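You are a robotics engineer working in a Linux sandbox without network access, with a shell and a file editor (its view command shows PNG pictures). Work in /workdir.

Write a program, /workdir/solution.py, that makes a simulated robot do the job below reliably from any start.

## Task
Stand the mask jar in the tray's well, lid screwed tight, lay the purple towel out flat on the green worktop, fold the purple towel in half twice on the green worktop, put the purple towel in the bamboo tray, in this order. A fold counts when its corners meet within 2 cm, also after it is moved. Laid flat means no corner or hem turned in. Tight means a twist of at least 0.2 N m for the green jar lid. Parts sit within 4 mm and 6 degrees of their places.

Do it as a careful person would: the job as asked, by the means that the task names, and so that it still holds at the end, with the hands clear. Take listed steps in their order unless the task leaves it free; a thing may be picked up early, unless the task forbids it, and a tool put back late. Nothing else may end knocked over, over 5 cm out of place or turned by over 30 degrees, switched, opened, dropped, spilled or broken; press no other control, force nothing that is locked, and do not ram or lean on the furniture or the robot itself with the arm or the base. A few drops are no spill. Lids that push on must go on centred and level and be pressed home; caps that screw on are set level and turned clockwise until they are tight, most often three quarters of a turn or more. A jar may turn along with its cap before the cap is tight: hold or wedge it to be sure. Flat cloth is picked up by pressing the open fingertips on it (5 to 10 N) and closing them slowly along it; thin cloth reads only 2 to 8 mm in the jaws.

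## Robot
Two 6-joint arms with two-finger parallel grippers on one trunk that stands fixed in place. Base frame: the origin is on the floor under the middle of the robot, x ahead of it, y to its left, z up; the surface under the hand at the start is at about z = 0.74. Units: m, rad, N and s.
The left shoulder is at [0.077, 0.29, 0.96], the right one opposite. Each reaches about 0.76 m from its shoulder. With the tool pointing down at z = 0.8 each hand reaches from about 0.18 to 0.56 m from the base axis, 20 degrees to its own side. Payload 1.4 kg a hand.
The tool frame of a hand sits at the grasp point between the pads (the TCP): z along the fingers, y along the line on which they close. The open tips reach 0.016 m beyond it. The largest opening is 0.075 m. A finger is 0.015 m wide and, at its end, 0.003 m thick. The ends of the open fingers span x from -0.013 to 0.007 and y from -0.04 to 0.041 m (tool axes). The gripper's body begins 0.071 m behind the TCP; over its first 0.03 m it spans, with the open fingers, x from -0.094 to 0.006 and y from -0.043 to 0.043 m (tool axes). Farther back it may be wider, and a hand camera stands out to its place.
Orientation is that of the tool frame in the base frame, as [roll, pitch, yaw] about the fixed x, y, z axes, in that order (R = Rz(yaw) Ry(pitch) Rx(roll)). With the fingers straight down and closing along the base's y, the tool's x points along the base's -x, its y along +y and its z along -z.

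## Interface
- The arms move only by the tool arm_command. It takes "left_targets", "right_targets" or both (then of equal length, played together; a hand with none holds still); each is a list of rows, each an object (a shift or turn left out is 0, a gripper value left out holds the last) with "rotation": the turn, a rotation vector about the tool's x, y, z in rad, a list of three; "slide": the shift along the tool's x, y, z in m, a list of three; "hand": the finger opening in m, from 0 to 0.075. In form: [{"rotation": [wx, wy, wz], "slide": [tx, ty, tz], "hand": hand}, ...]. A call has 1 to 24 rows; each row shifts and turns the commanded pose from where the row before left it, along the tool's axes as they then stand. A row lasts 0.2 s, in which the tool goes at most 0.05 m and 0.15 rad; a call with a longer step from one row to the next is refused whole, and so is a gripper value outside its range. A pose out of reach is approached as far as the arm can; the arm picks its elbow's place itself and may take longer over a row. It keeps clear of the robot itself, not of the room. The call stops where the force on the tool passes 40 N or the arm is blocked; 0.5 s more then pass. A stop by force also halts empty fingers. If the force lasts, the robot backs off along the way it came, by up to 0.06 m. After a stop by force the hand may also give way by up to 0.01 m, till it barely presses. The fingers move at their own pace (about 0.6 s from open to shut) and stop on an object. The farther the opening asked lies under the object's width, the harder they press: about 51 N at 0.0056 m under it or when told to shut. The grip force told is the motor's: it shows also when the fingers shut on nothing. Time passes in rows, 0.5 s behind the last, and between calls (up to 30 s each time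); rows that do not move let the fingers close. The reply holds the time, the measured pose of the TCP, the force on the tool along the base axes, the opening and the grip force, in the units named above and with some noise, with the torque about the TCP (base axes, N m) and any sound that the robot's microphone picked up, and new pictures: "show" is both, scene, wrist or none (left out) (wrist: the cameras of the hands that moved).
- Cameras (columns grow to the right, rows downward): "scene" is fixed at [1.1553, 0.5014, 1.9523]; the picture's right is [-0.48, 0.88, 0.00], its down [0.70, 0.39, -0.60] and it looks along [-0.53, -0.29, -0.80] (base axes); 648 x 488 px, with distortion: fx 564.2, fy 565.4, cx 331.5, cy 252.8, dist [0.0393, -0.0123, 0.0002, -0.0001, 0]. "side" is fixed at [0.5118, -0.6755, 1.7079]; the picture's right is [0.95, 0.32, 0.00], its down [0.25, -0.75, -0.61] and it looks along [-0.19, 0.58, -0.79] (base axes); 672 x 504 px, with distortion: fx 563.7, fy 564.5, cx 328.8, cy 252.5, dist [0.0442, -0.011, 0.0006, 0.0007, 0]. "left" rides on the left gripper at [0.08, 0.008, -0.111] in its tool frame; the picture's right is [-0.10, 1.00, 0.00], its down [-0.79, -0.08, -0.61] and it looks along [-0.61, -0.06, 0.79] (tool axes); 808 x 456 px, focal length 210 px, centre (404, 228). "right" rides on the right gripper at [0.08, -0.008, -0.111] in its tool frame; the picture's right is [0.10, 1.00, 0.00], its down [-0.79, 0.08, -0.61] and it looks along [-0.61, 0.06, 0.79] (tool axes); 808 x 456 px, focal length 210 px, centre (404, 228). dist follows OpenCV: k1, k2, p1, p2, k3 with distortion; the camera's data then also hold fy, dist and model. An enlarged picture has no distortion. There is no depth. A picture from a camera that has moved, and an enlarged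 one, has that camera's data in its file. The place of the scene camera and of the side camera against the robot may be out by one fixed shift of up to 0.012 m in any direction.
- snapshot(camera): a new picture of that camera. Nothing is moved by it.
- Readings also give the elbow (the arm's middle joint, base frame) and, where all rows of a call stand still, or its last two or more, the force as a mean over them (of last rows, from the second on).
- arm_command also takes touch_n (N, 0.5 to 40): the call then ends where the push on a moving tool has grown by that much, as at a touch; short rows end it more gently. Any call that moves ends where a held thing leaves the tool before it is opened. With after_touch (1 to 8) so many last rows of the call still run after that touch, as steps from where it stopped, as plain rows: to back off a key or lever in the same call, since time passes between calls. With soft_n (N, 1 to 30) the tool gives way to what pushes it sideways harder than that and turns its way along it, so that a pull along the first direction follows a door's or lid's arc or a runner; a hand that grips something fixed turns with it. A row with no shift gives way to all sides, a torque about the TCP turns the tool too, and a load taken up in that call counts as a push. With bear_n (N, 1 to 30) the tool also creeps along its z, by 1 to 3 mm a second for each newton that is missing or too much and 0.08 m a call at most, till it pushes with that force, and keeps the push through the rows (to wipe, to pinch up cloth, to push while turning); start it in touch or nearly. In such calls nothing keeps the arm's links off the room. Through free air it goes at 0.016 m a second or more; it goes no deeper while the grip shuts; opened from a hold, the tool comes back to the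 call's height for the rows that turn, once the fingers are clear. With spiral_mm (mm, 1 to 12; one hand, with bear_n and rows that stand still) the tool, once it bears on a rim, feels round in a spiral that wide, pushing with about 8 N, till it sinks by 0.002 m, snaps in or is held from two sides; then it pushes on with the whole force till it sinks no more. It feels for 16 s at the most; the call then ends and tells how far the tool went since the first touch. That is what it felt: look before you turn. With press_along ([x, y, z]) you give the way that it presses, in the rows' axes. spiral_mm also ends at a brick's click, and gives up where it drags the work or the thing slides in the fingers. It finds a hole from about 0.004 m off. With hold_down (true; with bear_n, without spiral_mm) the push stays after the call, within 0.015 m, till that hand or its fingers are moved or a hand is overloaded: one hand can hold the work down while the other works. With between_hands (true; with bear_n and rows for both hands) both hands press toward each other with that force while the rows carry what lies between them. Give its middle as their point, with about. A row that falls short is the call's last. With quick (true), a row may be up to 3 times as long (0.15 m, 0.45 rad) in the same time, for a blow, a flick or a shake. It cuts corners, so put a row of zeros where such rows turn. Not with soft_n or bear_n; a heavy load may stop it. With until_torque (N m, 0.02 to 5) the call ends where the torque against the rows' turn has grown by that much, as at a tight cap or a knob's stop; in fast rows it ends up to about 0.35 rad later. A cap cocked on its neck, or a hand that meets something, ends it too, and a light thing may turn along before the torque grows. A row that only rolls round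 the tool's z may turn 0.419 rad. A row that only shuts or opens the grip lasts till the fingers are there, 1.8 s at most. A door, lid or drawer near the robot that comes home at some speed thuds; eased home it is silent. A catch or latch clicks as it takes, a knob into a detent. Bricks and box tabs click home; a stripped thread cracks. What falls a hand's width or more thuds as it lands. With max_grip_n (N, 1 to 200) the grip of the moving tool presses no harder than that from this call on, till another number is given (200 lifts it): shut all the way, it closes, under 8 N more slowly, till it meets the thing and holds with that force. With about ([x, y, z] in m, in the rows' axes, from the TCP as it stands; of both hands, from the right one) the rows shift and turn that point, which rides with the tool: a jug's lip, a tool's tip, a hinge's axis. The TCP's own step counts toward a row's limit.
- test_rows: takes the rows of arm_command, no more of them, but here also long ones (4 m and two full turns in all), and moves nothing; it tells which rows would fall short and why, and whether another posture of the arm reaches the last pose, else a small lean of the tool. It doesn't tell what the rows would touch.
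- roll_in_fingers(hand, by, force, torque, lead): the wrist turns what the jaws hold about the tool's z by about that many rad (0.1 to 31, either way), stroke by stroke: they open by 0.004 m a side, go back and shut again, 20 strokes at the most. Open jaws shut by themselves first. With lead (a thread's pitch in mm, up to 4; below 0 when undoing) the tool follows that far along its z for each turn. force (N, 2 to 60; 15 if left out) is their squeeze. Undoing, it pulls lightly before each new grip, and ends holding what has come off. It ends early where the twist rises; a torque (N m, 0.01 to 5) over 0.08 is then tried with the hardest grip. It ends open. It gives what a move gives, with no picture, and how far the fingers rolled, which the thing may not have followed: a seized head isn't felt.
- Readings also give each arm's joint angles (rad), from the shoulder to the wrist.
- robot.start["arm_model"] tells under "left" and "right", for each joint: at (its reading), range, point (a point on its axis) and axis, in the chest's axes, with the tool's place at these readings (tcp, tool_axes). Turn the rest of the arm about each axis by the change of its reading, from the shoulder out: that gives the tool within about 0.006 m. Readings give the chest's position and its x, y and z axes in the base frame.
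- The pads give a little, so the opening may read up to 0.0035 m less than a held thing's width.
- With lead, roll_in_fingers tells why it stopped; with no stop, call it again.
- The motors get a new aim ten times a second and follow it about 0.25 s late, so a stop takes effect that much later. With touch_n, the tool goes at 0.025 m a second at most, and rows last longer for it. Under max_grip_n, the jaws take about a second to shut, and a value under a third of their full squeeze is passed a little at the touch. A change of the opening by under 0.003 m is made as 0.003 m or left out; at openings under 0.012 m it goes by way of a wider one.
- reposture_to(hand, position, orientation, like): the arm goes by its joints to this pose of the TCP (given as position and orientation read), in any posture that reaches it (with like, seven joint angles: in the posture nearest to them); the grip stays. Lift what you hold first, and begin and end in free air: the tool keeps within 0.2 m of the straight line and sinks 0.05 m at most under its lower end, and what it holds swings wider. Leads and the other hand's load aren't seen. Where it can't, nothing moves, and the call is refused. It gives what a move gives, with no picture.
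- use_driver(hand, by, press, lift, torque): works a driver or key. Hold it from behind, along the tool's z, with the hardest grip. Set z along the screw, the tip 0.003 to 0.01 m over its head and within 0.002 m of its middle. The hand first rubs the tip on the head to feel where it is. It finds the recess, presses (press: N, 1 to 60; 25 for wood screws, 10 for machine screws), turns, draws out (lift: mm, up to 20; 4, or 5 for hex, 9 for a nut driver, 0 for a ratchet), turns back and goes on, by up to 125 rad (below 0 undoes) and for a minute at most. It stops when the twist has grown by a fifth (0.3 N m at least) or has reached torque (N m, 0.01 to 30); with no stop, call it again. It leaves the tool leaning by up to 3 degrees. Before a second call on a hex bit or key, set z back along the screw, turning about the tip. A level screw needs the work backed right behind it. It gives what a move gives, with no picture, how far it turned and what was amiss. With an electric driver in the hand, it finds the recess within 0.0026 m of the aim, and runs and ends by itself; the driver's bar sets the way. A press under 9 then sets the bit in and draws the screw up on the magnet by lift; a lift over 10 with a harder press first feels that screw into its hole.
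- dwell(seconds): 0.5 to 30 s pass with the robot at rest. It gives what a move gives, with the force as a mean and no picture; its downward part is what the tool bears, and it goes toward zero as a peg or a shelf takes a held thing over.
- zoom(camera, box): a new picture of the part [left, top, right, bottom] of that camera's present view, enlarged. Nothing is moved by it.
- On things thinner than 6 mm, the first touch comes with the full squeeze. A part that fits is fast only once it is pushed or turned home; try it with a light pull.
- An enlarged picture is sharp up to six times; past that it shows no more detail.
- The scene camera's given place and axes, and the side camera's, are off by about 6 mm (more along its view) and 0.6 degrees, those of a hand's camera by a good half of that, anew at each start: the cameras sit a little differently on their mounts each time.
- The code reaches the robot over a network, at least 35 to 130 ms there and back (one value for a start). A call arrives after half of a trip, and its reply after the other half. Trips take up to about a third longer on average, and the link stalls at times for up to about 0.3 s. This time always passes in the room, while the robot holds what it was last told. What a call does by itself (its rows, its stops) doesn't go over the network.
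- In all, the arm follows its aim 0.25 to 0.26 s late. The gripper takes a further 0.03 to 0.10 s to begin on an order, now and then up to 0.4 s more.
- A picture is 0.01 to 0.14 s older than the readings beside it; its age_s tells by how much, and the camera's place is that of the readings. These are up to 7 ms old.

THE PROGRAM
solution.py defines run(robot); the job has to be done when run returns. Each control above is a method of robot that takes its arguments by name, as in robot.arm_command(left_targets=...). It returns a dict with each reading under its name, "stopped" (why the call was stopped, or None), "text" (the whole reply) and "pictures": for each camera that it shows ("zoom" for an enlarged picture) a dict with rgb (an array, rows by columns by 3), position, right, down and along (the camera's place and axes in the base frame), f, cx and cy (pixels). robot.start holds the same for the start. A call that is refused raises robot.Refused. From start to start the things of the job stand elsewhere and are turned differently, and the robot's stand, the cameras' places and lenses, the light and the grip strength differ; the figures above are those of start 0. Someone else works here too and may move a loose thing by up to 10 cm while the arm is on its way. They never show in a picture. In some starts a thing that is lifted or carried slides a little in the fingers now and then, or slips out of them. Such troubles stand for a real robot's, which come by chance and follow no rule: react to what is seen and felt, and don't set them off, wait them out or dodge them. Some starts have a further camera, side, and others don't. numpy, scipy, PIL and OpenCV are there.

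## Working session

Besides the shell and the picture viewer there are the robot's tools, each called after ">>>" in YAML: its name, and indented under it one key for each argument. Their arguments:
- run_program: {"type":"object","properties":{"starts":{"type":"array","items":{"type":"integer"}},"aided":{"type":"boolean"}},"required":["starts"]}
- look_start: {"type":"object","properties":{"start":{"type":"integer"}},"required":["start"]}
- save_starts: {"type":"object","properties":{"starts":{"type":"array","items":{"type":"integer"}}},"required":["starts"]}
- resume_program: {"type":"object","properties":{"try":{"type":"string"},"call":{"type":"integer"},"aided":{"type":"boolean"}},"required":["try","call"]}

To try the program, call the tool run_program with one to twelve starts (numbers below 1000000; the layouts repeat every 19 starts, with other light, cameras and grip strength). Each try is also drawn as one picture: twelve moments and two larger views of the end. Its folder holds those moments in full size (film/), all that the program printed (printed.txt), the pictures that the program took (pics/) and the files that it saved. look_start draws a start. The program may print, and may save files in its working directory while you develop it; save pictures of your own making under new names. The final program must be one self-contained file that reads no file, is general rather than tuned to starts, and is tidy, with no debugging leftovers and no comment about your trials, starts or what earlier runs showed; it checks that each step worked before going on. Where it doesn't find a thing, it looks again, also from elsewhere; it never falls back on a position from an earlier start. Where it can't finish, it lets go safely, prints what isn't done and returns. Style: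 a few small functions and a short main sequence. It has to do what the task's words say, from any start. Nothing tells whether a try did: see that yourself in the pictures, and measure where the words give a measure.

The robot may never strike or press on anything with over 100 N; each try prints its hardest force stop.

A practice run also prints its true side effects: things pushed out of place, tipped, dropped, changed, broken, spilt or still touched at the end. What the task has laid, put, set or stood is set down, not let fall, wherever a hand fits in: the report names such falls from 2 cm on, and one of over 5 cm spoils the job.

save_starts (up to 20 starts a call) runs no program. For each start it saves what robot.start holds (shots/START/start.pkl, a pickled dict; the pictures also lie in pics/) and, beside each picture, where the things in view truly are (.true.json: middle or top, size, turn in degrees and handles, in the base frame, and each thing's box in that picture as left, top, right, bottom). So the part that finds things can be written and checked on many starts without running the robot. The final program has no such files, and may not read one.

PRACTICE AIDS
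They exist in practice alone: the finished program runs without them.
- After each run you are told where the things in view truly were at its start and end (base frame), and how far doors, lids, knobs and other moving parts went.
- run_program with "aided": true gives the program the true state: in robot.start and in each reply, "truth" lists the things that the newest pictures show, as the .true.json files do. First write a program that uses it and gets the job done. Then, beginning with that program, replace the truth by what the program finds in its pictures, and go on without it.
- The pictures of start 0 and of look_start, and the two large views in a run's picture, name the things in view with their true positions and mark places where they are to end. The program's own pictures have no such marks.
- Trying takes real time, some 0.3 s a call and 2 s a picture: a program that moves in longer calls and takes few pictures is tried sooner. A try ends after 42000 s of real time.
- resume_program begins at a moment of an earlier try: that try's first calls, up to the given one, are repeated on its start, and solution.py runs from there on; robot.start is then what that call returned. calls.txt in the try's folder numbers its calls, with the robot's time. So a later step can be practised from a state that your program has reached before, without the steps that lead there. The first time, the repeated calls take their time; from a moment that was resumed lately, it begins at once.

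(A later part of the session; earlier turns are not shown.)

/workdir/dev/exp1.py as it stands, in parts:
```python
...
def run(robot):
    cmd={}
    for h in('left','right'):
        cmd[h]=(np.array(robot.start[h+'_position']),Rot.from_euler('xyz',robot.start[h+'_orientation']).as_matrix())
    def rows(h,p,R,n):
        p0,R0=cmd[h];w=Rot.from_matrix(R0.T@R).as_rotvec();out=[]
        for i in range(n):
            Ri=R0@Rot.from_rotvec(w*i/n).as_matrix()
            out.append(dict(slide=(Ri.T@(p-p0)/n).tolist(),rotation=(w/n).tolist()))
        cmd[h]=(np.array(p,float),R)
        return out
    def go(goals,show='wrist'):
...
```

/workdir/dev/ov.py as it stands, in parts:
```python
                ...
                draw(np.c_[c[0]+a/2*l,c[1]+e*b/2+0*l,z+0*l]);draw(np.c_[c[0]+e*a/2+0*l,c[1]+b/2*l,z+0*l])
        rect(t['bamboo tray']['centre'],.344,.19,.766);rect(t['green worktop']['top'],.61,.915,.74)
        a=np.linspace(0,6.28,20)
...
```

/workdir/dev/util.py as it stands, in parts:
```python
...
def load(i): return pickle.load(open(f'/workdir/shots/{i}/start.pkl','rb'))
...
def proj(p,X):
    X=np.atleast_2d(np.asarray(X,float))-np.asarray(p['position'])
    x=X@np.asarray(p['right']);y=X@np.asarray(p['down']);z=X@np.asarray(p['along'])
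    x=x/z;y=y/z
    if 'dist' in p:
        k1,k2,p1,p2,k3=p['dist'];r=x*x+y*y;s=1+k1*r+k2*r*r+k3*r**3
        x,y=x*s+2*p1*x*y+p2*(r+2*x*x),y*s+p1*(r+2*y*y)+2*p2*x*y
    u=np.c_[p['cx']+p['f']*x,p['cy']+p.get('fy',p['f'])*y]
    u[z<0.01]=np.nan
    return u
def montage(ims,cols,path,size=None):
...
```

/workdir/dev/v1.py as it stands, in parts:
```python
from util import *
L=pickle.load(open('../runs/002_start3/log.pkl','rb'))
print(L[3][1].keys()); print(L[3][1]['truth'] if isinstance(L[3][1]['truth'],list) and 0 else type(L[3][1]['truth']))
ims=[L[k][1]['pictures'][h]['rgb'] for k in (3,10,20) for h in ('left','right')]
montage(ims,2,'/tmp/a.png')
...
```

View /tmp/a.png

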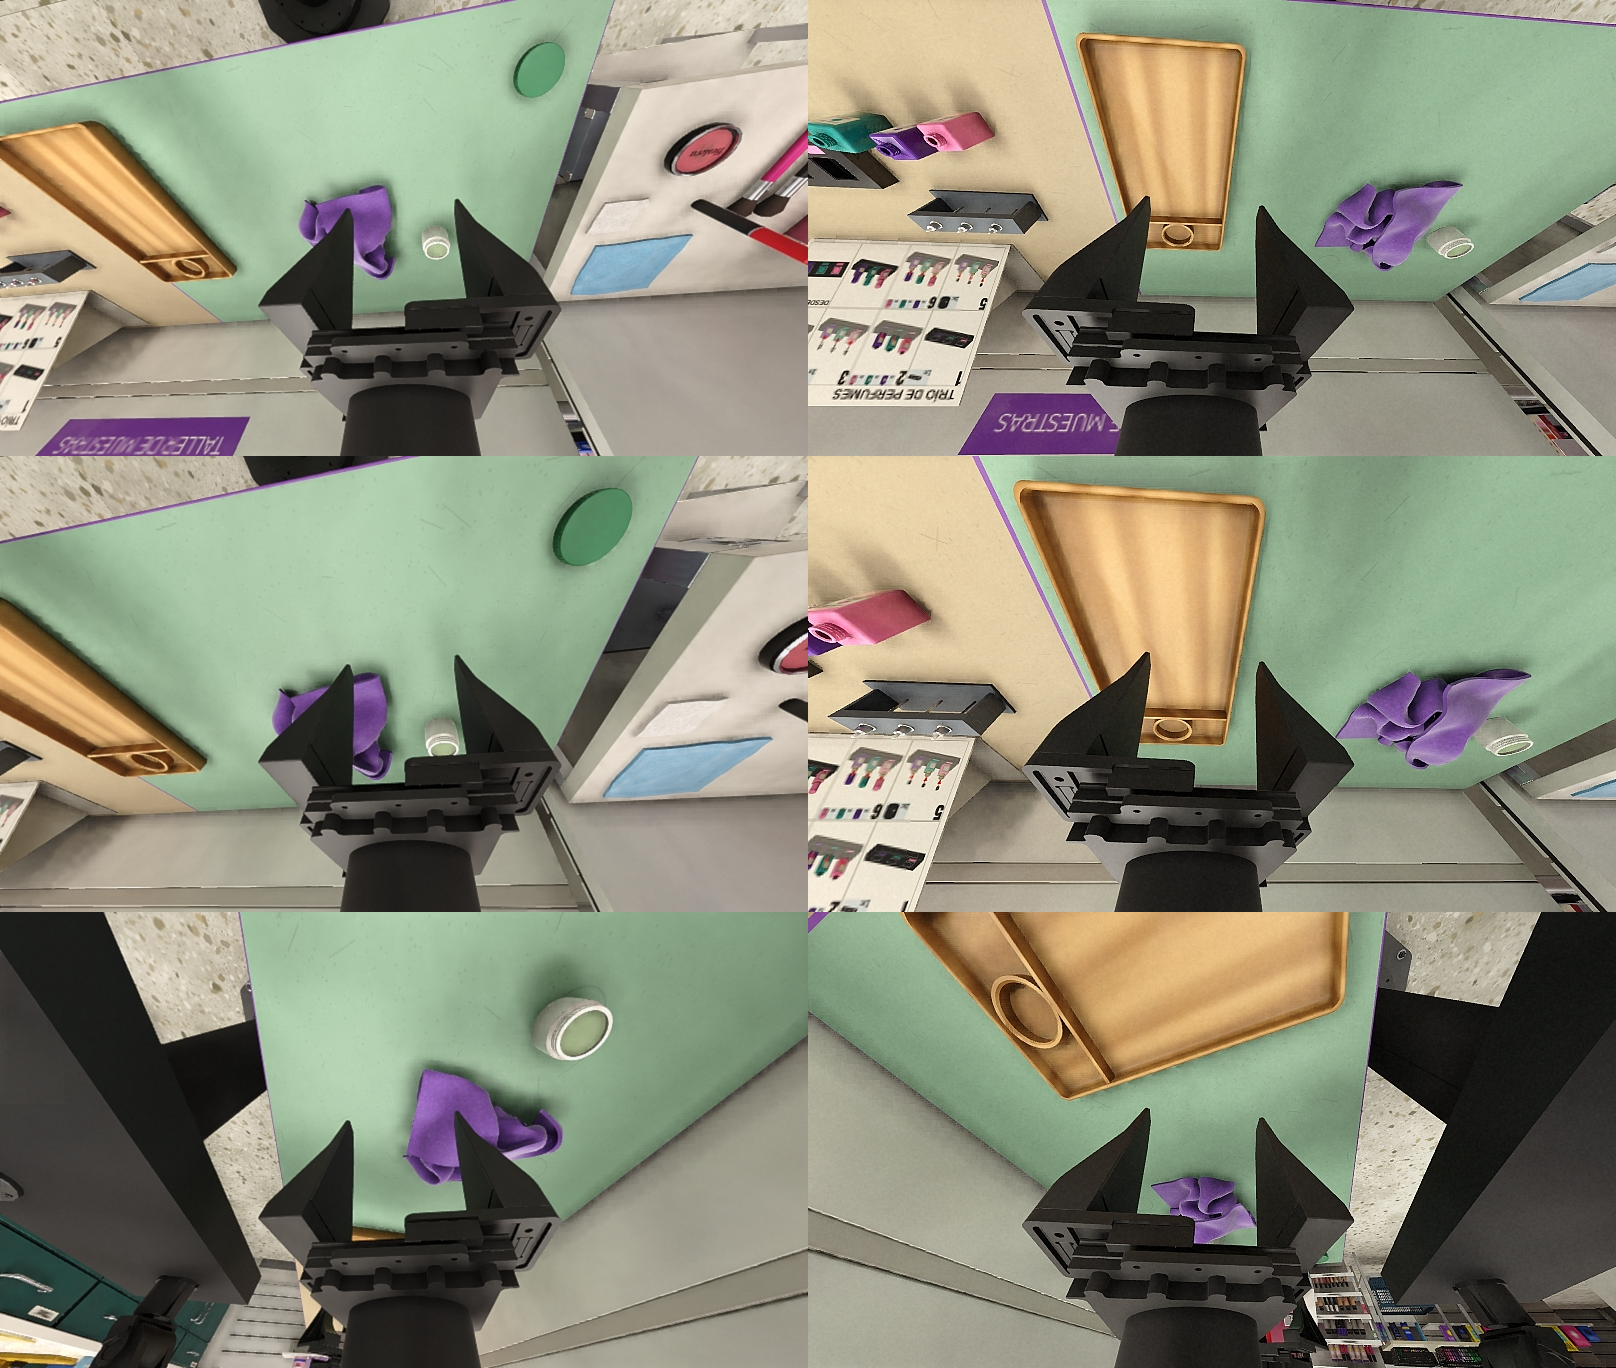

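```bash
cd /workdir/dev; cat > ba.py <<'EOF'
from util import *
import sys,time
from scipy.spatial.transform import Rotation as Rot
from scipy.optimize import least_squares
from scipy import sparse, ndimage
def camR(p): 
    R=np.c_[p['right'],p['down'],p['along']];u,_,v=np.linalg.svd(R);return u@v
def handmask(im):
    m=np.zeros(im.shape[:2],np.uint8)
    cv2.fillPoly(m,[np.array([[335,185],[362,185],[365,285],[440,285],[440,185],[475,185],[590,300],[540,410],[500,456],[310,456],[250,390],[205,300]])],1)
    return m==0
def greenness(im):
    f=im.astype(np.float32)+4
    return np.log(f[...,1])-np.log(f[...,0])
def edge_obs(im,R,c,pts,inward,f,cx,cy,rng,g,ok):
    def pr(X):
        x=(X-c)@R; return np.c_[cx+f*x[:,0]/x[:,2],cy+f*x[:,1]/x[:,2]],x[:,2]
    u,z=pr(pts[0]);u2,_=pr(pts[0]+1e-3*pts[1]);u3,_=pr(pts[0]+1e-3*inward)
    t=u2-u;t/=np.linalg.norm(t,axis=1)[:,None];n=np.c_[-t[:,1],t[:,0]];n*=np.sign(((u3-u)*n).sum(1))[:,None]
    s=np.arange(-rng-4,rng+4.01,.5)
    P=u[:,None]+n[:,None]*s[None,:,None]
    v=ndimage.map_coordinates(g,[P[...,1],P[...,0]],order=1,cval=np.nan)
    o=ndimage.map_coordinates(ok.astype(float),[P[...,1],P[...,0]],order=0,cval=0)
    d=v[:,4:]-v[:,:-4];sm=s[2:-2]
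    d[np.isnan(d)|(o[:,4:]<.5)|(o[:,:-4]<.5)]=-9
    inner=v[:,4:]
    d=np.where(inner>0.12,d,-9)
    k=np.argmax(d[:,3:-3],1)+3;i=np.arange(len(k))
    good=(d[i,k]>0.1)&(z>.05)&(d[i,k-2]>-1)&(d[i,k+2]>-1)
    w=np.stack([np.maximum(d[i,k+j]-.5*d[i,k],0) for j in range(-3,4)],1)
    off=sm[k]+.5*(w@np.arange(-3,4))/np.maximum(w.sum(1),1e-9)
    return good,u+n*off[:,None],n
def solve(pics,T,verbose=True):
    N=len(pics);f=pics[0]['f'];cx=pics[0]['cx']-.5;cy=pics[0]['cy']-.5
    R=[camR(p) for p in pics];C=[np.array(p['position']) for p in pics]
    wc=T['green worktop']['top'];tc=T['bamboo tray']['centre']
    l=np.linspace(-1,1,60)[:,None];ex,ey,ez=np.eye(3)
    E=[]
    wc=np.array(wc);tc=np.array([tc[0],tc[1],.766])
    E.append((wc-.305*ex+l*.44*ey,ey,ex,0));E.append((wc+.305*ex+l*.44*ey,ey,-ex,1))
    E.append((wc+.4575*ey+l*.29*ex,ex,-ey,2));E.append((wc-.4575*ey+l*.29*ex,ex,ey,3))
    l=np.linspace(-1,1,25)[:,None]
    TE=[(tc-.172*ex+l*.08*ey,ey,-ex,-1),(tc+.172*ex+l*.08*ey,ey,ex,-1),(tc+.095*ey+l*.155*ex,ex,ey,-1),(tc-.095*ey+l*.155*ex,ex,-ey,-1)]
    G=[cv2.GaussianBlur(greenness(p['rgb']),(0,0),.7) for p in pics];OK=[handmask(p['rgb']) for p in pics]
    off=np.array([.003,0,.003,.003,0])
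    R0=[r.copy() for r in R];C0=[c.copy() for c in C]
    def obs(i,rng):
        out=[]
        for X,t,inw,k in E+TE:
            X=X.copy()
            if k<0:
                if (C[i]-X[0])@inw>0: continue
            good,u,n=edge_obs(pics[i]['rgb'],R[i],C[i],(X+off[k]*inw,t),inw,f,cx,cy,rng,G[i],OK[i])
            for j in np.where(good)[0]: out.append(np.r_[X[j],inw,k,u[j],n[j]])
        return np.array(out)
    def eres(o,Ri,Ci,off):
        x=(o[:,:3]+o[:,3:6]*off[o[:,6].astype(int)][:,None]-Ci)@Ri
        u=np.c_[cx+f*x[:,0]/x[:,2],cy+f*x[:,1]/x[:,2]]
        return ((u-o[:,7:9])*o[:,9:11]).sum(1)
    for i in range(N):
        for rng,sc in((45,8),(30,4),(15,2),(6,1)):
            o=obs(i,rng)
            def fun(x):
                Ri=Rot.from_rotvec(x[:3]).as_matrix()@R0[i]
                return np.r_[eres(o,Ri,C0[i]+x[3:],off)/sc,x[3:]/.004,x[:3]/.1]
            x=least_squares(fun,np.r_[Rot.from_matrix(R[i]@R0[i].T).as_rotvec(),C[i]-C0[i]],loss='cauchy',x_scale=.01).x
            R[i]=Rot.from_rotvec(x[:3]).as_matrix()@R0[i];C[i]=C0[i]+x[3:]
    sift=cv2.SIFT_create(contrastThreshold=.02);K=[sift.detectAndCompute(cv2.cvtColor(p['rgb'],cv2.COLOR_RGB2GRAY),m.astype(np.uint8)) for p,m in zip(pics,OK)]
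    bf=cv2.BFMatcher();M=[]
    rays=[np.c_[(np.array([k.pt for k in kp])-[cx,cy])/f,np.ones(len(kp))] for kp,_ in K]
    for i in range(N):
        for j in range(i):
            if not .03<np.linalg.norm(C[i]-C[j])<.25: continue
            m=np.array([(a.queryIdx,a.trainIdx) for a,b in bf.knnMatch(K[i][1],K[j][1],k=2) if a.distance<.65*b.distance])
            if len(m)>15: m=m[np.random.permutation(len(m))[:60]];M.append((i,j,rays[i][m[:,0]],rays[j][m[:,1]]))
    I=np.concatenate([[m[0]]*len(m[2]) for m in M]);J=np.concatenate([[m[1]]*len(m[2]) for m in M]);A=np.concatenate([m[2] for m in M]);B=np.concatenate([m[3] for m in M])
    R0=np.array(R0);C0=np.array(C0)
    x=np.r_[np.c_[Rot.from_matrix(np.array(R)@R0.transpose(0,2,1)).as_rotvec(),np.array(C)-C0].ravel(),off[:4]]
    for it,sc in enumerate((2,1,.5)):
        O=[obs(i,5) for i in range(N)]
        def fun(x):
            y=x[:-4].reshape(N,6);Rr=Rot.from_rotvec(y[:,:3]).as_matrix()@R0;Cc=C0+y[:,3:];of=np.r_[x[-4:],0]
            a=np.einsum('nij,nj->ni',Rr[I],A);b=np.einsum('nij,nj->ni',Rr[J],B);t=Cc[I]-Cc[J]
            ta=np.einsum('nji,nj->ni',Rr[J],np.cross(t,a));tb=np.einsum('nji,nj->ni',Rr[I],np.cross(t,b))
            e=(np.cross(t,a)*b).sum(1)/np.sqrt((ta[:,:2]**2).sum(1)+(tb[:,:2]**2).sum(1))*f
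            return np.concatenate([e/sc]+[eres(O[i],Rr[i],Cc[i],of)/sc for i in range(N)]+[y[:,3:].ravel()/.03])
        for k in range(6):
            r=fun(x);Jm=np.stack([(fun(x+1e-6*e)-r)/1e-6 for e in np.eye(len(x))],1) if k%3==0 else Jm
            w=1/(1+r*r);x=x-np.linalg.solve(Jm.T@(Jm*w[:,None])+1e-3*np.eye(len(x)),Jm.T@(w*r))
        y=x[:-4].reshape(N,6);R=list(Rot.from_rotvec(y[:,:3]).as_matrix()@R0);C=list(C0+y[:,3:]);off=np.r_[x[-4:],0]
        if verbose: print('med sift',np.median(abs(r[:len(I)]))*sc,'edge',np.median(abs(r[len(I):-3*N]))*sc,len(I),len(r),off.round(4))
    return R,C,R0,C0
if __name__=='__main__':
    d=sys.argv[1];L=pickle.load(open(d+'/log.pkl','rb'));T={t['name']:t for t in L[0][1]['truth']}
    items=[(h,r) for h in('left','right') for c,r in L if h in r.get('pictures',{})]
    R,C,R0,C0=solve([r['pictures'][h] for h,r in items],T)
    out=[]
    for (h,r),a,c,a0,c0 in zip(items,R,C,R0,C0):
        Rt=Rot.from_euler('xyz',r[h+'_orientation']).as_matrix();p=np.array(r[h+'_position'])
        dR=a@a0.T;tcp=c+dR@(p-c0)
        print(h[0],p.round(2),np.round(r[h+'_joint angles'],2),'rot',Rot.from_matrix(dR).as_rotvec(degrees=True).round(1),'cam',((c-c0)*1e3).round(0),'tcp',((tcp-p)*1e3).round(0))
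        out.append((h,{k:v for k,v in r.items() if k not in('pictures','text')},a,c,a0,c0))
    pickle.dump(out,open(d+'/ba.pkl','wb'))
EOF
time python3 ba.py ../runs/002_start3
```

```text
Traceback (most recent call last):
  File "/workdir/dev/ba.py", line 96, in <module>
    R,C,R0,C0=solve([r['pictures'][h] for h,r in items],T)
              ~~~~~^^^^^^^^^^^^^^^^^^^^^^^^^^^^^^^^^^^^^^^
  File "/workdir/dev/ba.py", line 66, in solve
    x=least_squares(fun,np.r_[Rot.from_matrix(R[i]@R0[i].T).as_rotvec(),C[i]-C0[i]],loss='cauchy',x_scale=.01).x
      ~~~~~~~~~~~~~^^^^^^^^^^^^^^^^^^^^^^^^^^^^^^^^^^^^^^^^^^^^^^^^^^^^^^^^^^^^^^^^^^^^^^^^^^^^^^^^^^^^^^^^^^^
  File "/workdir/dev/ba.py", line 65, in fun
    return np.r_[eres(o,Ri,C0[i]+x[3:],off)/sc,x[3:]/.004,x[:3]/.1]
                 ~~~~^^^^^^^^^^^^^^^^^^^^^^
  File "/workdir/dev/ba.py", line 57, in eres
    x=(o[:,:3]+o[:,3:6]*off[o[:,6].astype(int)][:,None]-Ci)@Ri
       ~^^^^^^
IndexError: too many indices for array: array is 1-dimensional, but 2 were indexed

real	0m0.979s
user	0m0.850s
sys	0m0.258s
```

```bash
cd /workdir/dev; cat > v2.py <<'EOF'
from ba import *
L=pickle.load(open('../runs/002_start3/log.pkl','rb'))
ims=[np.clip(greenness(L[k][1]['pictures'][h]['rgb'])*300+128,0,255).astype(np.uint8) for k in (0,3) for h in ('left','right')]
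montage(ims,2,'/tmp/a.png')
print(greenness(L[3][1]['pictures']['left']['rgb'])[120,100:700:40])
print([ (k,list(r.get('pictures',{}))) for k,(c,r) in enumerate(L)][:4])
EOF
python3 v2.py
sed -i 's/return np.array(out)/return np.array(out).reshape(-1,11)/' ba.py; time python3 ba.py ../runs/002_start3
```

```text
[ 0.18232155  0.16971827  0.1769309   0.18333721  0.1502819   0.15570211
  0.15113878  0.15874863  0.16663122  0.1718502   0.16971827  0.16934109
  0.02531767 -0.01129961 -0.04505253]
[(0, ['scene', 'right', 'left', 'side']), (1, []), (2, ['right', 'left']), (3, ['right', 'left'])]
med sift 0.579833267806199 edge 1.401987782891548 12257 12703 [ 0.0002  0.1624  0.004  -0.0298  0.    ]
med sift 0.20312384872613004 edge 0.556062391181823 12257 12730 [ 0.0036  0.1319  0.0106 -0.0327  0.    ]
med sift 0.17863242492984807 edge 0.4205325741120669 12257 12712 [-0.0144  0.139   0.0113 -0.0272  0.    ]
l [0.24 0.49 1.02] [-0.68  0.08  0.    1.59  1.46  1.58 -0.68] rot [2.3 6.2 3.4] cam [-21.  -2.  33.] tcp [-33.   7.  25.]
l [0.25 0.25 0.97] [ 0.21 -0.13  0.    1.98  1.29  1.57  0.2 ] rot [3.1 6.8 3.6] cam [ -3. -10.  14.] tcp [-17.   1.   5.]
l [0.35 0.25 0.97] [0.15 0.24 0.   1.59 1.3  1.57 0.15] rot [3.  6.9 3.3] cam [2. 1. 2.] tcp [-11.  11.  -7.]
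l [0.45 0.25 0.97] [0.12 0.68 0.   0.94 1.52 1.57 0.12] rot [2.9 7.  3.3] cam [ 9. 12. -9.] tcp [ -5.  22. -19.]
l [0.35 0.25 0.97] [0.15 0.25 0.   1.58 1.31 1.57 0.14] rot [3.  7.  3.5] cam [2. 2. 2.] tcp [-12.  13.  -7.]
l [0.35 0.35 0.97] [-0.15  0.24  0.    1.59  1.31  1.57 -0.15] rot [2.7 6.8 3.3] cam [-8.  7. 10.] tcp [-21.  16.   1.]
l [0.35 0.25 0.97] [0.15 0.24 0.   1.59 1.31 1.57 0.14] rot [3.  7.  3.5] cam [4. 1. 3.] tcp [-10.  12.  -6.]
l [0.35 0.15 0.97] [0.42 0.36 0.   1.44 1.34 1.56 0.42] rot [3.3 7.  3.5] cam [13. -3. -6.] tcp [ -1.   8. -15.]
l [0.35 0.25 0.97] [0.15 0.26 0.   1.58 1.32 1.57 0.15] rot [2.9 7.  3.3] cam [3. 1. 2.] tcp [-11.  12.  -7.]
l [0.35 0.25 0.87] [0.15 0.32 0.   1.88 0.93 1.57 0.15] rot [3.  7.  3.4] cam [-10.   8.  -3.] tcp [-24.  18. -12.]
l [0.35 0.25 0.97] [0.15 0.25 0.   1.6  1.3  1.57 0.15] rot [3.  6.9 3.4] cam [2. 2. 2.] tcp [-12.  12.  -7.]
l [0.35 0.25 0.97] [0.09 0.23 0.   1.61 1.3  1.57 0.58] rot [3.2 6.2 3.4] cam [ 0. -4. -3.] tcp [-14.   6.  -8.]
l [0.35 0.25 0.97] [0.14 0.24 0.   1.59 1.31 1.57 0.15] rot [3.  6.9 3.6] cam [2. 2. 2.] tcp [-12.  13.  -7.]
l [0.35 0.25 0.97] [ 0.21  0.24  0.    1.59  1.31  1.57 -0.28] rot [3.1 6.9 3.5] cam [-0.  7.  2.] tcp [-12.  17.  -7.]
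l [0.35 0.25 0.97] [0.15 0.25 0.   1.58 1.31 1.57 0.14] rot [3.  6.9 3.3] cam [2. 2. 3.] tcp [-12.  12.  -6.]
l [0.35 0.25 0.97] [ 0.18 -0.1   0.    1.97  0.89  1.64  0.17] rot [4.1 7.2 3.3] cam [-7. -0.  2.] tcp [-17.  12. -12.]
l [0.35 0.25 0.97] [0.15 0.24 0.   1.59 1.3  1.57 0.15] rot [3.  6.9 3.3] cam [2. 1. 2.] tcp [-12.  12.  -7.]
l [0.5  0.25 0.9 ] [0.11 0.95 0.   0.75 1.44 1.57 0.11] rot [3.3 6.8 3.3] cam [  1.  19. -19.] tcp [-12.  30. -28.]
l [0.55 0.25 0.9 ] [0.11 0.7  0.   1.21 0.84 1.61 0.11] rot [3.7 8.6 3.2] cam [ -3.  28. -18.] tcp [-15.  39. -34.]
l [0.4 0.2 0.9] [ 0.37  0.46  0.    1.58  1.1   1.57 -0.82] rot [2.6 2.8 0.7] cam [-10.  19.   6.] tcp [-14.  25.   1.]
l [0.4  0.25 0.9 ] [0.04 0.39 0.   1.68 1.08 1.57 1.03] rot [4.1 7.4 3.8] cam [-23.   8.  12.] tcp [-41.  19.  11.]
l [0.25 0.25 0.87] [ 0.21 -0.02  0.    2.3   0.87  1.57  0.22] rot [3.1 6.9 3.6] cam [-16.  -3.   8.] tcp [-29.   8.  -0.]
r [ 0.31 -0.12  0.98] [0.55 0.28 0.   1.51 1.37 1.57 0.54] rot [-4.7 -1.1  3.1] cam [ -3.  24. -23.] tcp [ -1.  20. -22.]
r [ 0.25 -0.25  0.97] [ 0.21 -0.12  0.    1.97  1.28  1.57  0.21] rot [-5.5 -1.7  3.3] cam [17. 33. -5.] tcp [20. 27. -3.]
r [ 0.35 -0.25  0.97] [0.16 0.25 0.   1.58 1.31 1.58 0.16] rot [-5.7 -1.7  3.3] cam [  4.  40. -10.] tcp [ 7. 34. -8.]
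r [ 0.45 -0.25  0.97] [0.12 0.7  0.   0.92 1.53 1.58 0.12] rot [-5.9 -1.4  3.3] cam [ -8.  48. -16.] tcp [ -5.  42. -14.]
r [ 0.35 -0.25  0.97] [0.15 0.26 0.   1.56 1.32 1.58 0.15] rot [-5.8 -1.9  3.2] cam [  3.  39. -11.] tcp [ 6. 33. -9.]
r [ 0.35 -0.35  0.97] [-0.14  0.25  0.    1.58  1.31  1.58 -0.14] rot [-6.8 -1.7  3.3] cam [14. 51.  2.] tcp [17. 43.  4.]
r [ 0.35 -0.25  0.97] [0.15 0.25 0.   1.59 1.31 1.58 0.14] rot [-5.8 -1.7  3.2] cam [  4.  39. -10.] tcp [ 7. 33. -8.]
r [ 0.35 -0.15  0.97] [0.42 0.36 0.   1.45 1.34 1.57 0.42] rot [-5.  -1.1  3.1] cam [ -4.  29. -19.] tcp [ -3.  24. -18.]
r [ 0.35 -0.25  0.97] [0.15 0.26 0.   1.57 1.32 1.58 0.15] rot [-5.8 -1.7  3.3] cam [  4.  40. -10.] tcp [ 7. 34. -8.]
r [ 0.35 -0.25  0.87] [0.15 0.33 0.   1.87 0.93 1.58 0.15] rot [-5.7 -1.6  3.2] cam [ 1. 30.  4.] tcp [ 4. 23.  6.]
r [ 0.35 -0.25  0.97] [0.15 0.26 0.   1.58 1.31 1.57 0.15] rot [-5.8 -1.5  3.2] cam [ 5. 40. -8.] tcp [ 8. 34. -6.]
r [ 0.35 -0.25  0.97] [0.09 0.23 0.   1.61 1.31 1.57 0.58] rot [-5.4 -3.9  3.6] cam [ -6.  30. -21.] tcp [  3.  25. -12.]
r [ 0.35 -0.25  0.97] [0.14 0.24 0.   1.59 1.31 1.57 0.16] rot [-5.7 -1.8  3.1] cam [  4.  39. -10.] tcp [ 7. 33. -8.]
r [ 0.35 -0.25  0.97] [ 0.21  0.24  0.    1.59  1.31  1.57 -0.28] rot [-4.9 -1.8  3.7] cam [-1. 39. -6.] tcp [ 0. 34. -7.]
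r [ 0.35 -0.25  0.97] [0.15 0.25 0.   1.58 1.31 1.57 0.14] rot [-5.7 -1.6  3.4] cam [  4.  40. -10.] tcp [ 7. 34. -8.]
r [ 0.35 -0.25  0.97] [ 0.18 -0.11  0.    1.97  0.88  1.64  0.17] rot [-4.7 -1.1  3.5] cam [11. 34.  4.] tcp [12. 36.  6.]
r [ 0.35 -0.25  0.97] [0.15 0.24 0.   1.59 1.3  1.58 0.15] rot [-5.8 -1.7  3.4] cam [ 4. 40. -9.] tcp [ 7. 34. -7.]
r [ 0.5  -0.25  0.9 ] [0.1  0.95 0.   0.76 1.43 1.58 0.11] rot [-6.  -1.   3.2] cam [-12.  44. -12.] tcp [-10.  37. -10.]
r [ 0.55 -0.25  0.9 ] [0.1  0.7  0.   1.21 0.84 1.6  0.1 ] rot [-4.9 -0.5  3.5] cam [-18.  42.   7.] tcp [-18.  43.   7.]
r [ 0.4 -0.2  0.9] [ 0.37  0.46  0.    1.58  1.1   1.57 -0.82] rot [-3.3  1.8  5.5] cam [-2. 30. -1.] tcp [-13.  25.  -6.]
r [ 0.4  -0.25  0.9 ] [0.04 0.39 0.   1.68 1.08 1.57 1.03] rot [-10.9   0.2  -0.9] cam [ 15.  46. -10.] tcp [13. 26.  4.]
r [ 0.25 -0.25  0.87] [ 0.21 -0.02  0.    2.29  0.87  1.57  0.21] rot [-5.5 -1.7  3.1] cam [14. 22.  8.] tcp [18. 15. 10.]
real	0m13.201s
user	0m16.623s
sys	0m0.628s
```

```bash
cd /workdir/dev; python3 - <<'EOF'
s=open('ba.py').read()
s=s.replace("d=v[:,4:]-v[:,:-4];sm=s[2:-2]","d=v[:,8:]-v[:,:-8];sm=s[4:-4]").replace("(o[:,4:]<.5)|(o[:,:-4]<.5)","(o[:,8:]<.5)|(o[:,:-8]<.5)").replace("inner=v[:,4:]","inner=v[:,8:]").replace("inner>0.12,d,-9","inner>0.06,d,0").replace("d[i,k]>0.1)","d[i,k]>0.07)").replace("-rng-4,rng+4.01","-rng-5,rng+5.01")
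s=s.replace("d=np.where(inner>0.06,d,0)","d=np.where(inner>0.06,d,np.minimum(d,0))")
open('ba.py','w').write(s)
EOF
time python3 ba.py ../runs/002_start3
```

```text
med sift 0.33093318082305695 edge 0.19385696872934888 12132 17960 [-0.0015 -0.0044 -0.0028 -0.004   0.    ]
med sift 0.2894570943807148 edge 0.17044423171652434 12132 18091 [-0.0018 -0.0046 -0.0029 -0.0039  0.    ]
med sift 0.25753059709704174 edge 0.1443209382630285 12132 17990 [-0.0016 -0.0045 -0.0023 -0.0039  0.    ]
l [0.24 0.49 1.02] [-0.68  0.08  0.    1.59  1.46  1.58 -0.68] rot [-1.4 -0.4 -2.3] cam [-2.  7.  2.] tcp [-2.  1.  3.]
l [0.25 0.25 0.97] [ 0.21 -0.13  0.    1.98  1.29  1.57  0.2 ] rot [-0.6  0.3 -2.1] cam [-2.  6.  4.] tcp [-3.  2.  4.]
l [0.35 0.25 0.97] [0.15 0.24 0.   1.59 1.3  1.57 0.15] rot [-0.7  0.2 -2.4] cam [-2.  6.  5.] tcp [-2.  1.  5.]
l [0.45 0.25 0.97] [0.12 0.68 0.   0.94 1.52 1.57 0.12] rot [-0.7  0.4 -2.4] cam [-0.  6.  5.] tcp [-2.  1.  5.]
l [0.35 0.25 0.97] [0.15 0.25 0.   1.58 1.31 1.57 0.14] rot [-0.7  0.4 -2.1] cam [-1.  7.  5.] tcp [-3.  3.  5.]
l [0.35 0.35 0.97] [-0.15  0.24  0.    1.59  1.31  1.57 -0.15] rot [-1.   0.1 -2.4] cam [-2.  6.  4.] tcp [-3.  1.  4.]
l [0.35 0.25 0.97] [0.15 0.24 0.   1.59 1.31 1.57 0.14] rot [-0.6  0.3 -2.1] cam [-1.  7.  5.] tcp [-2.  3.  5.]
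l [0.35 0.15 0.97] [0.42 0.36 0.   1.44 1.34 1.56 0.42] rot [-0.4  0.4 -2.1] cam [-1.  7.  4.] tcp [-2.  3.  4.]
l [0.35 0.25 0.97] [0.15 0.26 0.   1.58 1.32 1.57 0.15] rot [-0.7  0.4 -2.3] cam [-2.  6.  5.] tcp [-3.  2.  4.]
l [0.35 0.25 0.87] [0.15 0.32 0.   1.88 0.93 1.57 0.15] rot [-0.7  0.3 -2.3] cam [-1.  6.  5.] tcp [-2.  2.  4.]
l [0.35 0.25 0.97] [0.15 0.25 0.   1.6  1.3  1.57 0.15] rot [-0.7  0.3 -2.3] cam [-1.  6.  5.] tcp [-2.  1.  5.]
l [0.35 0.25 0.97] [0.09 0.23 0.   1.61 1.3  1.57 0.58] rot [-0.5 -0.1 -2.3] cam [-6.  2.  5.] tcp [-5. -2.  5.]
l [0.35 0.25 0.97] [0.14 0.24 0.   1.59 1.31 1.57 0.15] rot [-0.6  0.3 -2.1] cam [-1.  7.  5.] tcp [-2.  3.  4.]
l [0.35 0.25 0.97] [ 0.21  0.24  0.    1.59  1.31  1.57 -0.28] rot [-0.6  0.4 -2.1] cam [ 2. 10.  2.] tcp [-1.  6.  3.]
l [0.35 0.25 0.97] [0.15 0.25 0.   1.58 1.31 1.57 0.14] rot [-0.6  0.3 -2.4] cam [-2.  6.  5.] tcp [-3.  2.  5.]
l [0.35 0.25 0.97] [ 0.18 -0.1   0.    1.97  0.89  1.64  0.17] rot [ 1.9  4.5 -0.4] cam [-200.  -96.  126.] tcp [-207.  -94.  116.]
l [0.35 0.25 0.97] [0.15 0.24 0.   1.59 1.3  1.57 0.15] rot [-0.6  0.2 -2.4] cam [-2.  6.  5.] tcp [-3.  1.  4.]
l [0.5  0.25 0.9 ] [0.11 0.95 0.   0.75 1.44 1.57 0.11] rot [-0.4  0.3 -2.4] cam [-0.  4.  5.] tcp [-1.  0.  5.]
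l [0.55 0.25 0.9 ] [0.11 0.7  0.   1.21 0.84 1.61 0.11] rot [ 0.2  0.8 -2.5] cam [-2.  8.  3.] tcp [-3.  3.  1.]
l [0.4 0.2 0.9] [ 0.37  0.46  0.    1.58  1.1   1.57 -0.82] rot [-0.1  1.  -2.1] cam [10. 13.  5.] tcp [ 5. 12.  4.]
l [0.4  0.25 0.9 ] [0.04 0.39 0.   1.68 1.08 1.57 1.03] rot [-0.5  0.2 -2.4] cam [-6. -1.  5.] tcp [-4. -4.  5.]
l [0.25 0.25 0.87] [ 0.21 -0.02  0.    2.3   0.87  1.57  0.22] rot [-0.5  0.3 -2.1] cam [-2.  6.  4.] tcp [-3.  2.  4.]
r [ 0.31 -0.12  0.98] [0.55 0.28 0.   1.51 1.37 1.57 0.54] rot [ 2.6 -7.1 -0.9] cam [-30. -13. -35.] tcp [-17. -10. -24.]
r [ 0.25 -0.25  0.97] [ 0.21 -0.12  0.    1.97  1.28  1.57  0.21] rot [ 1.1 -4.4 -2.4] cam [-7. 11. -7.] tcp [ 1.  9. -0.]
r [ 0.35 -0.25  0.97] [0.16 0.25 0.   1.58 1.31 1.58 0.16] rot [ 0.8 -4.3 -2.4] cam [-7. 10. -6.] tcp [2. 8. 1.]
r [ 0.45 -0.25  0.97] [0.12 0.7  0.   0.92 1.53 1.58 0.12] rot [ 0.7 -4.1 -2.5] cam [-5. 10. -9.] tcp [ 3.  8. -2.]
r [ 0.35 -0.25  0.97] [0.15 0.26 0.   1.56 1.32 1.58 0.15] rot [ 0.8 -4.4 -2.6] cam [-7.  9. -7.] tcp [ 1.  7. -1.]
r [ 0.35 -0.35  0.97] [-0.14  0.25  0.    1.58  1.31  1.58 -0.14] rot [-0.2 -4.4 -2.5] cam [-6.  7. -6.] tcp [2. 3. 1.]
r [ 0.35 -0.25  0.97] [0.15 0.25 0.   1.59 1.31 1.58 0.14] rot [ 0.8 -4.3 -2.6] cam [-7. 10. -6.] tcp [2. 7. 0.]
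r [ 0.35 -0.15  0.97] [0.42 0.36 0.   1.45 1.34 1.57 0.42] rot [ 2.  -6.5 -1.4] cam [-23.  -6. -29.] tcp [-11.  -5. -19.]
r [ 0.35 -0.25  0.97] [0.15 0.26 0.   1.57 1.32 1.58 0.15] rot [ 0.8 -4.3 -2.5] cam [-7. 10. -6.] tcp [2. 8. 0.]
r [ 0.35 -0.25  0.87] [0.15 0.33 0.   1.87 0.93 1.58 0.15] rot [ 0.8 -4.4 -2.5] cam [-6.  9. -7.] tcp [ 2.  7. -1.]
r [ 0.35 -0.25  0.97] [0.15 0.26 0.   1.58 1.31 1.57 0.15] rot [ 0.7 -4.3 -2.5] cam [-6. 10. -6.] tcp [2. 8. 1.]
r [ 0.35 -0.25  0.97] [0.09 0.23 0.   1.61 1.31 1.57 0.58] rot [ 0.7 -4.7 -2.3] cam [-4.  7. -6.] tcp [ 3.  5. -0.]
r [ 0.35 -0.25  0.97] [0.14 0.24 0.   1.59 1.31 1.57 0.16] rot [ 0.8 -4.4 -2.7] cam [-7.  9. -7.] tcp [2. 7. 0.]
r [ 0.35 -0.25  0.97] [ 0.21  0.24  0.    1.59  1.31  1.57 -0.28] rot [ 1.  -4.3 -2.6] cam [-12.  10.  -7.] tcp [-2.  8. -1.]
r [ 0.35 -0.25  0.97] [0.15 0.25 0.   1.58 1.31 1.57 0.14] rot [ 0.8 -4.3 -2.4] cam [-7. 10. -6.] tcp [2. 8. 0.]
r [ 0.35 -0.25  0.97] [ 0.18 -0.11  0.    1.97  0.88  1.64  0.17] rot [ 1.9 -4.  -2.2] cam [-4. 10.  0.] tcp [1. 8. 9.]
r [ 0.35 -0.25  0.97] [0.15 0.24 0.   1.59 1.3  1.58 0.15] rot [ 0.8 -4.2 -2.4] cam [-6. 11. -5.] tcp [2. 9. 1.]
r [ 0.5  -0.25  0.9 ] [0.1  0.95 0.   0.76 1.43 1.58 0.11] rot [ 0.6 -3.7 -2.6] cam [  1.   9. -12.] tcp [ 8.  6. -6.]
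r [ 0.55 -0.25  0.9 ] [0.1  0.7  0.   1.21 0.84 1.6  0.1 ] rot [ 1.6 -3.9 -2.1] cam [-4.  9. -1.] tcp [1. 6. 7.]
r [ 0.4 -0.2  0.9] [ 0.37  0.46  0.    1.58  1.1   1.57 -0.82] rot [ 1.4 -3.9 -2.7] cam [-17.   6.  -4.] tcp [-6.  8.  0.]
r [ 0.4  -0.25  0.9 ] [0.04 0.39 0.   1.68 1.08 1.57 1.03] rot [ 0.6 -4.4 -2.7] cam [ 2.  2. -1.] tcp [7. 1. 2.]
r [ 0.25 -0.25  0.87] [ 0.21 -0.02  0.    2.29  0.87  1.57  0.21] rot [ 1.  -4.4 -2.7] cam [-6. 10. -7.] tcp [ 3.  8. -0.]
real	0m13.763s
user	0m17.013s
sys	0m0.707s
```

```bash
cd /workdir/dev; cat > kin.py <<'EOF'
import numpy as np
from scipy.spatial.transform import Rotation as Rot
J=[0,1,3,4,5,6]
class Arm:
    def __init__(s,start,h):
        m=start['arm_model'][h];c=np.array(start['chest position'])
        s.at=np.array(m['at'])[J];s.pt=np.array(m['point'])[J]+[0,0,.96];s.ax=np.array(m['axis'])[J];s.ax/=np.linalg.norm(s.ax,axis=1)[:,None]
        s.tcp=np.array(m['tcp'])+[0,0,.96];u,_,v=np.linalg.svd(np.array(m['tool_axes']).T);s.R=u@v;s.range=np.array(m['range'])[J]
    def fk(s,q,full=False):
        R=np.eye(3);t=np.zeros(3);P=[];A=[]
        for i in range(6):
            P.append(R@s.pt[i]+t);A.append(R@s.ax[i])
            r=Rot.from_rotvec(s.ax[i]*(q[i]-s.at[i])).as_matrix()
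            t=t+R@(s.pt[i]-r@s.pt[i]);R=R@r
        if full: return R@s.tcp+t,R@s.R,np.array(P),np.array(A)
        return R@s.tcp+t,R@s.R
EOF
cat > fit1.py <<'EOF'
from util import *
from kin import *
import sys
from scipy.optimize import least_squares
d=sys.argv[1]
L=pickle.load(open(d+'/log.pkl','rb'));B=pickle.load(open(d+'/ba.pkl','rb'))
np.set_printoptions(suppress=True,linewidth=200)
for h in('left','right'):
    a=Arm(L[0][1],h);D=[b for b in B if b[0]==h]
    Q=[np.array(b[1][h+'_joint angles'])[J] for b in D]
    print(h,'fk err',np.round([np.linalg.norm(a.fk(q)[0]-b[1][h+'_position'])*1e3 for q,b in zip(Q,D)],1))
    def fun(x):
        out=[]
        for q,(_,r,R,C,R0,C0) in zip(Q,D):
            p0,T0=a.fk(q);p1,T1=a.fk(q+x[:6])
            cl=T0.T@(C0-p0);Rl=T0.T@R0
            out.append(np.r_[(p1+T1@(cl+x[6:9])+x[12:15]-C)/.001,Rot.from_matrix(T1@Rot.from_rotvec(x[9:12]).as_matrix()@Rl@R.T).as_rotvec(degrees=True)/.15])
        return np.r_[np.ravel(out),x[:6]/.05,x[6:9]/.003,x[9:12]/.01,x[12:15]/.003]
    s=least_squares(fun,np.zeros(15),loss='cauchy',x_scale=.01);x=s.x
    print('dq',np.degrees(x[:6]).round(2),'mount',(x[6:9]*1e3).round(1),np.degrees(x[9:12]).round(2),'base',(x[12:]*1e3).round(1))
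    r=s.fun[:-15].reshape(-1,6)*[1,1,1,.15,.15,.15];print(r.round(1))
EOF
python3 fit1.py ../runs/002_start3
```

```text
left fk err [0.5 0.2 0.5 0.2 0.7 0.5 0.5 0.2 0.5 0.6 0.5 0.5 0.1 0.2 0.6 0.5 0.3 0.6 0.4 0.4 0.5 0.5]
dq [-0.23 -0.19  0.16  0.52 -0.43 -2.59] mount [ 5.6  2.4 -1.5] [ 0.27 -0.23 -0.06] base [ 5.3 -2.6  1.7]
[[   0.6   -2.7    1.2    0.5    0.3    0. ]
 [   0.4   -0.1   -0.1   -0.     0.1   -0.2]
 [  -0.     0.6   -0.2    0.     0.1    0.1]
 [  -0.9    0.9   -0.     0.    -0.1    0.1]
 [  -0.1   -0.5   -0.3   -0.    -0.1   -0.2]
 [   0.2   -0.4   -0.     0.2    0.     0.1]
 [  -0.4   -0.4   -0.2    0.     0.    -0.2]
 [  -0.3    0.3    0.6   -0.1    0.    -0.2]
 [   0.1    0.3    0.2    0.    -0.1    0. ]
 [  -0.3    0.4   -0.1    0.    -0.1    0. ]
 [  -0.5    0.5   -0.1    0.     0.    -0. ]
 [   1.8    1.2    0.3   -0.     0.3    0. ]
 [  -0.2   -0.3   -0.1   -0.     0.    -0.2]
 [   0.9   -1.6    1.7   -0.1    0.1   -0.2]
 [   0.2    0.1   -0.3   -0.     0.     0.1]
 [ 198.4  102.3 -123.7   -1.6   -4.2   -1.9]
 [   0.2    0.9   -0.    -0.     0.1    0.1]
 [  -1.2    2.6    0.1   -0.2   -0.     0.1]
 [   0.    -0.8   -0.2    0.1   -0.6    0.1]
 [  -0.5   -5.9   -1.1   -0.4   -0.2   -0.2]
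 [   0.3   -0.3   -0.3    0.1   -0.     0.1]
 [   0.1   -0.3    0.1   -0.1    0.    -0.2]]
right fk err [0.2 0.3 0.2 0.4 0.2 0.1 0.3 0.4 0.2 0.2 0.3 0.8 0.4 0.4 0.6 0.3 0.3 0.4 0.4 0.5 0.  0.2]
dq [-0.06 -0.01 -0.41 -4.17  0.03  2.5 ] mount [-1.2  4.8 -0.3] [-0.06  0.24 -0.05] base [-18.5  -1.8   0.8]
[[22.1 26.7 30.2 -0.   3.5 -1.5]
 [ 0.4 -0.6  0.2  0.   0.1 -0.1]
 [ 0.2 -0.8 -0.5 -0.   0.  -0.1]
 [-2.  -0.8  1.9 -0.  -0.2 -0. ]
 [ 0.6  0.4  0.9  0.   0.1  0.1]
 [-0.4 -0.3 -1.1 -0.3  0.  -0. ]
 [-0.   0.1 -0.2  0.   0.   0.1]
 [15.3 18.8 23.4  0.1  2.6 -1.1]
 [ 0.2 -0.7 -0.3  0.  -0.  -0. ]
 [ 0.4  0.4  0.6  0.   0.1 -0. ]
 [-0.4 -0.8 -0.8  0.1 -0.1  0. ]
 [ 2.4  0.5  1.  -0.   0.3 -0.2]
 [ 0.2  0.2  0.2 -0.   0.1  0.2]
 [ 0.4  0.1  0.6 -0.   0.1  0.1]
 [-0.1 -0.5 -0.2 -0.  -0.  -0.1]
 [-0.3  0.4 -1.3 -0.  -0.2 -0.1]
 [-0.5 -1.2 -1.   0.1 -0.1 -0.1]
 [-7.1  0.4  5.5  0.  -0.6  0.1]
 [ 0.2  0.5  0.  -0.1 -0.4 -0.2]
 [-0.4  0.3  0.2  0.1 -0.3  0.1]
 [-0.2  0.5 -0.6 -0.1 -0.1  0.2]
 [-0.1  0.6  0.4  0.1  0.2  0.2]]
```

```bash
cd /workdir
cd dev; cat > cal1.py <<'EOF'
from ba import *
from kin import *
np.set_printoptions(suppress=True,linewidth=200)
d=sys.argv[1]
L=pickle.load(open(d+'/log.pkl','rb'));B=pickle.load(open(d+'/ba.pkl','rb'))
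arms={h:Arm(L[0][1],h) for h in('left','right')}
items=[(h,r) for h in('left','right') for c,r in L if h in r.get('pictures',{})]
n=len(items)//2
def pose(h,r,x):
    a=arms[h];q=np.array(r[h+'_joint angles'])[J];p=r['pictures'][h]
    p0,T0=a.fk(q);p1,T1=a.fk(q+x[:6])
    return T1@Rot.from_rotvec(x[9:12]).as_matrix()@T0.T@camR(p),p1+T1@(T0.T@(p['position']-p0)+x[6:9])+x[12:15]
def calib(sel):
    its=[items[k] for k in sel]+[items[n+k] for k in sel];N=len(its)
    pics=[r['pictures'][h] for h,r in its];f=pics[0]['f'];cx=403.5;cy=227.5
    sift=cv2.SIFT_create(contrastThreshold=.02);K=[sift.detectAndCompute(cv2.cvtColor(p['rgb'],cv2.COLOR_RGB2GRAY),handmask(p['rgb']).astype(np.uint8)) for p in pics]
    bf=cv2.BFMatcher();M=[]
    rays=[np.c_[(np.array([k.pt for k in kp])-[cx,cy]-.25)/f,np.ones(len(kp))] for kp,_ in K]
    for i in range(N):
        for j in range(i):
            m=np.array([(a.queryIdx,a.trainIdx) for a,b in bf.knnMatch(K[i][1],K[j][1],k=2) if a.distance<.7*b.distance])
            if len(m)>8 and np.linalg.norm(pics[i]['position']-pics[j]['position'])>.02: m=m[np.random.permutation(len(m))[:100]];M.append((i,j,rays[i][m[:,0]],rays[j][m[:,1]]))
    I=np.concatenate([[m[0]]*len(m[2]) for m in M]);Jj=np.concatenate([[m[1]]*len(m[2]) for m in M]);A=np.concatenate([m[2] for m in M]);Bb=np.concatenate([m[3] for m in M])
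    print('matches',len(I),'cross',((I>=N//2)&(Jj<N//2)).sum())
    sig=np.r_[np.tile(np.r_[[.005]*3,[.05]*3,[.003]*3,[.005]*3,[.02]*3],2),np.tile([.002]*3+[.0005]*3,N)]
    def poses(x):
        P=[pose(h,r,x[:15] if h=='left' else x[15:30]) for h,r in its];return np.array([p[0] for p in P]),np.array([p[1] for p in P])
    def res(R,C,y):
        Rr=Rot.from_rotvec(y[:,:3]).as_matrix()@R;Cc=C+y[:,3:]
        a=np.einsum('nij,nj->ni',Rr[I],A);b=np.einsum('nij,nj->ni',Rr[Jj],Bb);t=Cc[I]-Cc[Jj]
        ta=np.einsum('nji,nj->ni',Rr[Jj],np.cross(t,a));tb=np.einsum('nji,nj->ni',Rr[I],np.cross(t,b))
        return (np.cross(t,a)*b).sum(1)/np.sqrt((ta[:,:2]**2).sum(1)+(tb[:,:2]**2).sum(1))*f
    x=np.zeros(len(sig))
    for sc in (10,10,5,5,3,2,2,1,1,.5,.5,.5,.5):
        P=poses(x);r=res(*P,x[30:].reshape(N,6))
        Jm=np.stack([(res(*(poses(x+1e-6*e) if k<30 else P),(x+1e-6*e)[30:].reshape(N,6))-r)/1e-6 for k,e in enumerate(np.eye(len(x)))],1)
        w=1/(sc*sc+r*r)*.5;H=Jm.T@(Jm*w[:,None])+np.diag(1/sig**2);x=x-np.linalg.solve(H,Jm.T@(w*r)+x/sig**2)
    print('inl',(abs(r)<1).mean(),np.median(abs(r)))
    sd=np.sqrt(np.diag(np.linalg.inv(H)))
    for k,h in enumerate(('left','right')):
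        for y in (x[15*k:],sd[15*k:]): print(h,'dq',np.degrees(y[:6]).round(2),'mount',(y[6:9]*1e3).round(1),np.degrees(y[9:12]).round(2),'base',(y[12:15]*1e3).round(1))
        E=np.array([np.r_[(pose(h,r,x[15*k:15*k+15])[1]-b[3])*1e3,Rot.from_matrix(pose(h,r,x[15*k:15*k+15])[0]@b[2].T).as_rotvec(degrees=True)] for (hh,r),b in zip(items,B) if hh==h])
        print('   err med',np.median(E,0).round(2),'mad',np.median(abs(E-np.median(E,0)),0).round(2))
t=time.time();calib([1,3,5,7,9,11,13,15]);print(time.time()-t)
calib([0,1,5,7,9,15,17,18,19,20])
EOF
python3 cal1.py ../runs/002_start3
```

```text
matches 4083 cross 1165
inl 0.5998040656380113 0.42404888975372873
left dq [-0.1   0.21  0.12  0.4  -0.47 -2.4 ] mount [ 3.6  0.5 -4.8] [ 0.19 -0.08  0.02] base [10.3 -0.3 -1.3]
left dq [0.22 0.18 0.22 0.27 0.18 0.32] mount [0.9 1.1 1.5] [0.14 0.14 0.28] base [14.2 14.2 14.2]
   err med [ 7.9  -0.76 -1.32  0.09  0.4  -0.  ] mad [0.53 0.53 0.46 0.03 0.05 0.08]
right dq [-0.08  0.59 -0.02 -4.45 -0.11  2.52] mount [-0.7  1.6 -1. ] [-0.19 -0.   -0.01] base [-10.3   0.3   1.3]
right dq [0.22 0.19 0.22 0.27 0.18 0.32] mount [1.  1.  1.5] [0.15 0.15 0.28] base [14.2 14.2 14.2]
   err med [ 8.4  -0.64 -2.34  0.15  0.5  -0.09] mad [1.06 0.75 0.91 0.05 0.13 0.1 ]
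4.262669563293457
matches 4930 cross 1486
inl 0.5324543610547667 0.695329845736531
left dq [-0.13  0.4   0.14  0.57 -0.5  -2.53] mount [ 5.5  4.  -4.8] [ 0.3  -0.28 -0.05] base [12.3 -1.2 -1.6]
left dq [0.22 0.15 0.22 0.25 0.1  0.3 ] mount [0.7 0.9 1.3] [0.09 0.11 0.28] base [14.2 14.2 14.2]
   err med [ 8.35  2.2  -1.85 -0.    0.58 -0.02] mad [0.5  0.56 0.42 0.04 0.06 0.08]
right dq [-0.11  0.88 -0.06 -4.53 -0.24  2.58] mount [-1.8  5.1 -2.1] [-0.01  0.02 -0.07] base [-12.3   1.2   1.6]
right dq [0.22 0.15 0.22 0.26 0.12 0.3 ] mount [0.6 0.7 1.3] [0.09 0.11 0.28] base [14.2 14.2 14.2]
   err med [ 8.17  3.91 -1.99  0.08  0.72 -0.11] mad [1.   0.44 0.92 0.04 0.11 0.1 ]
```

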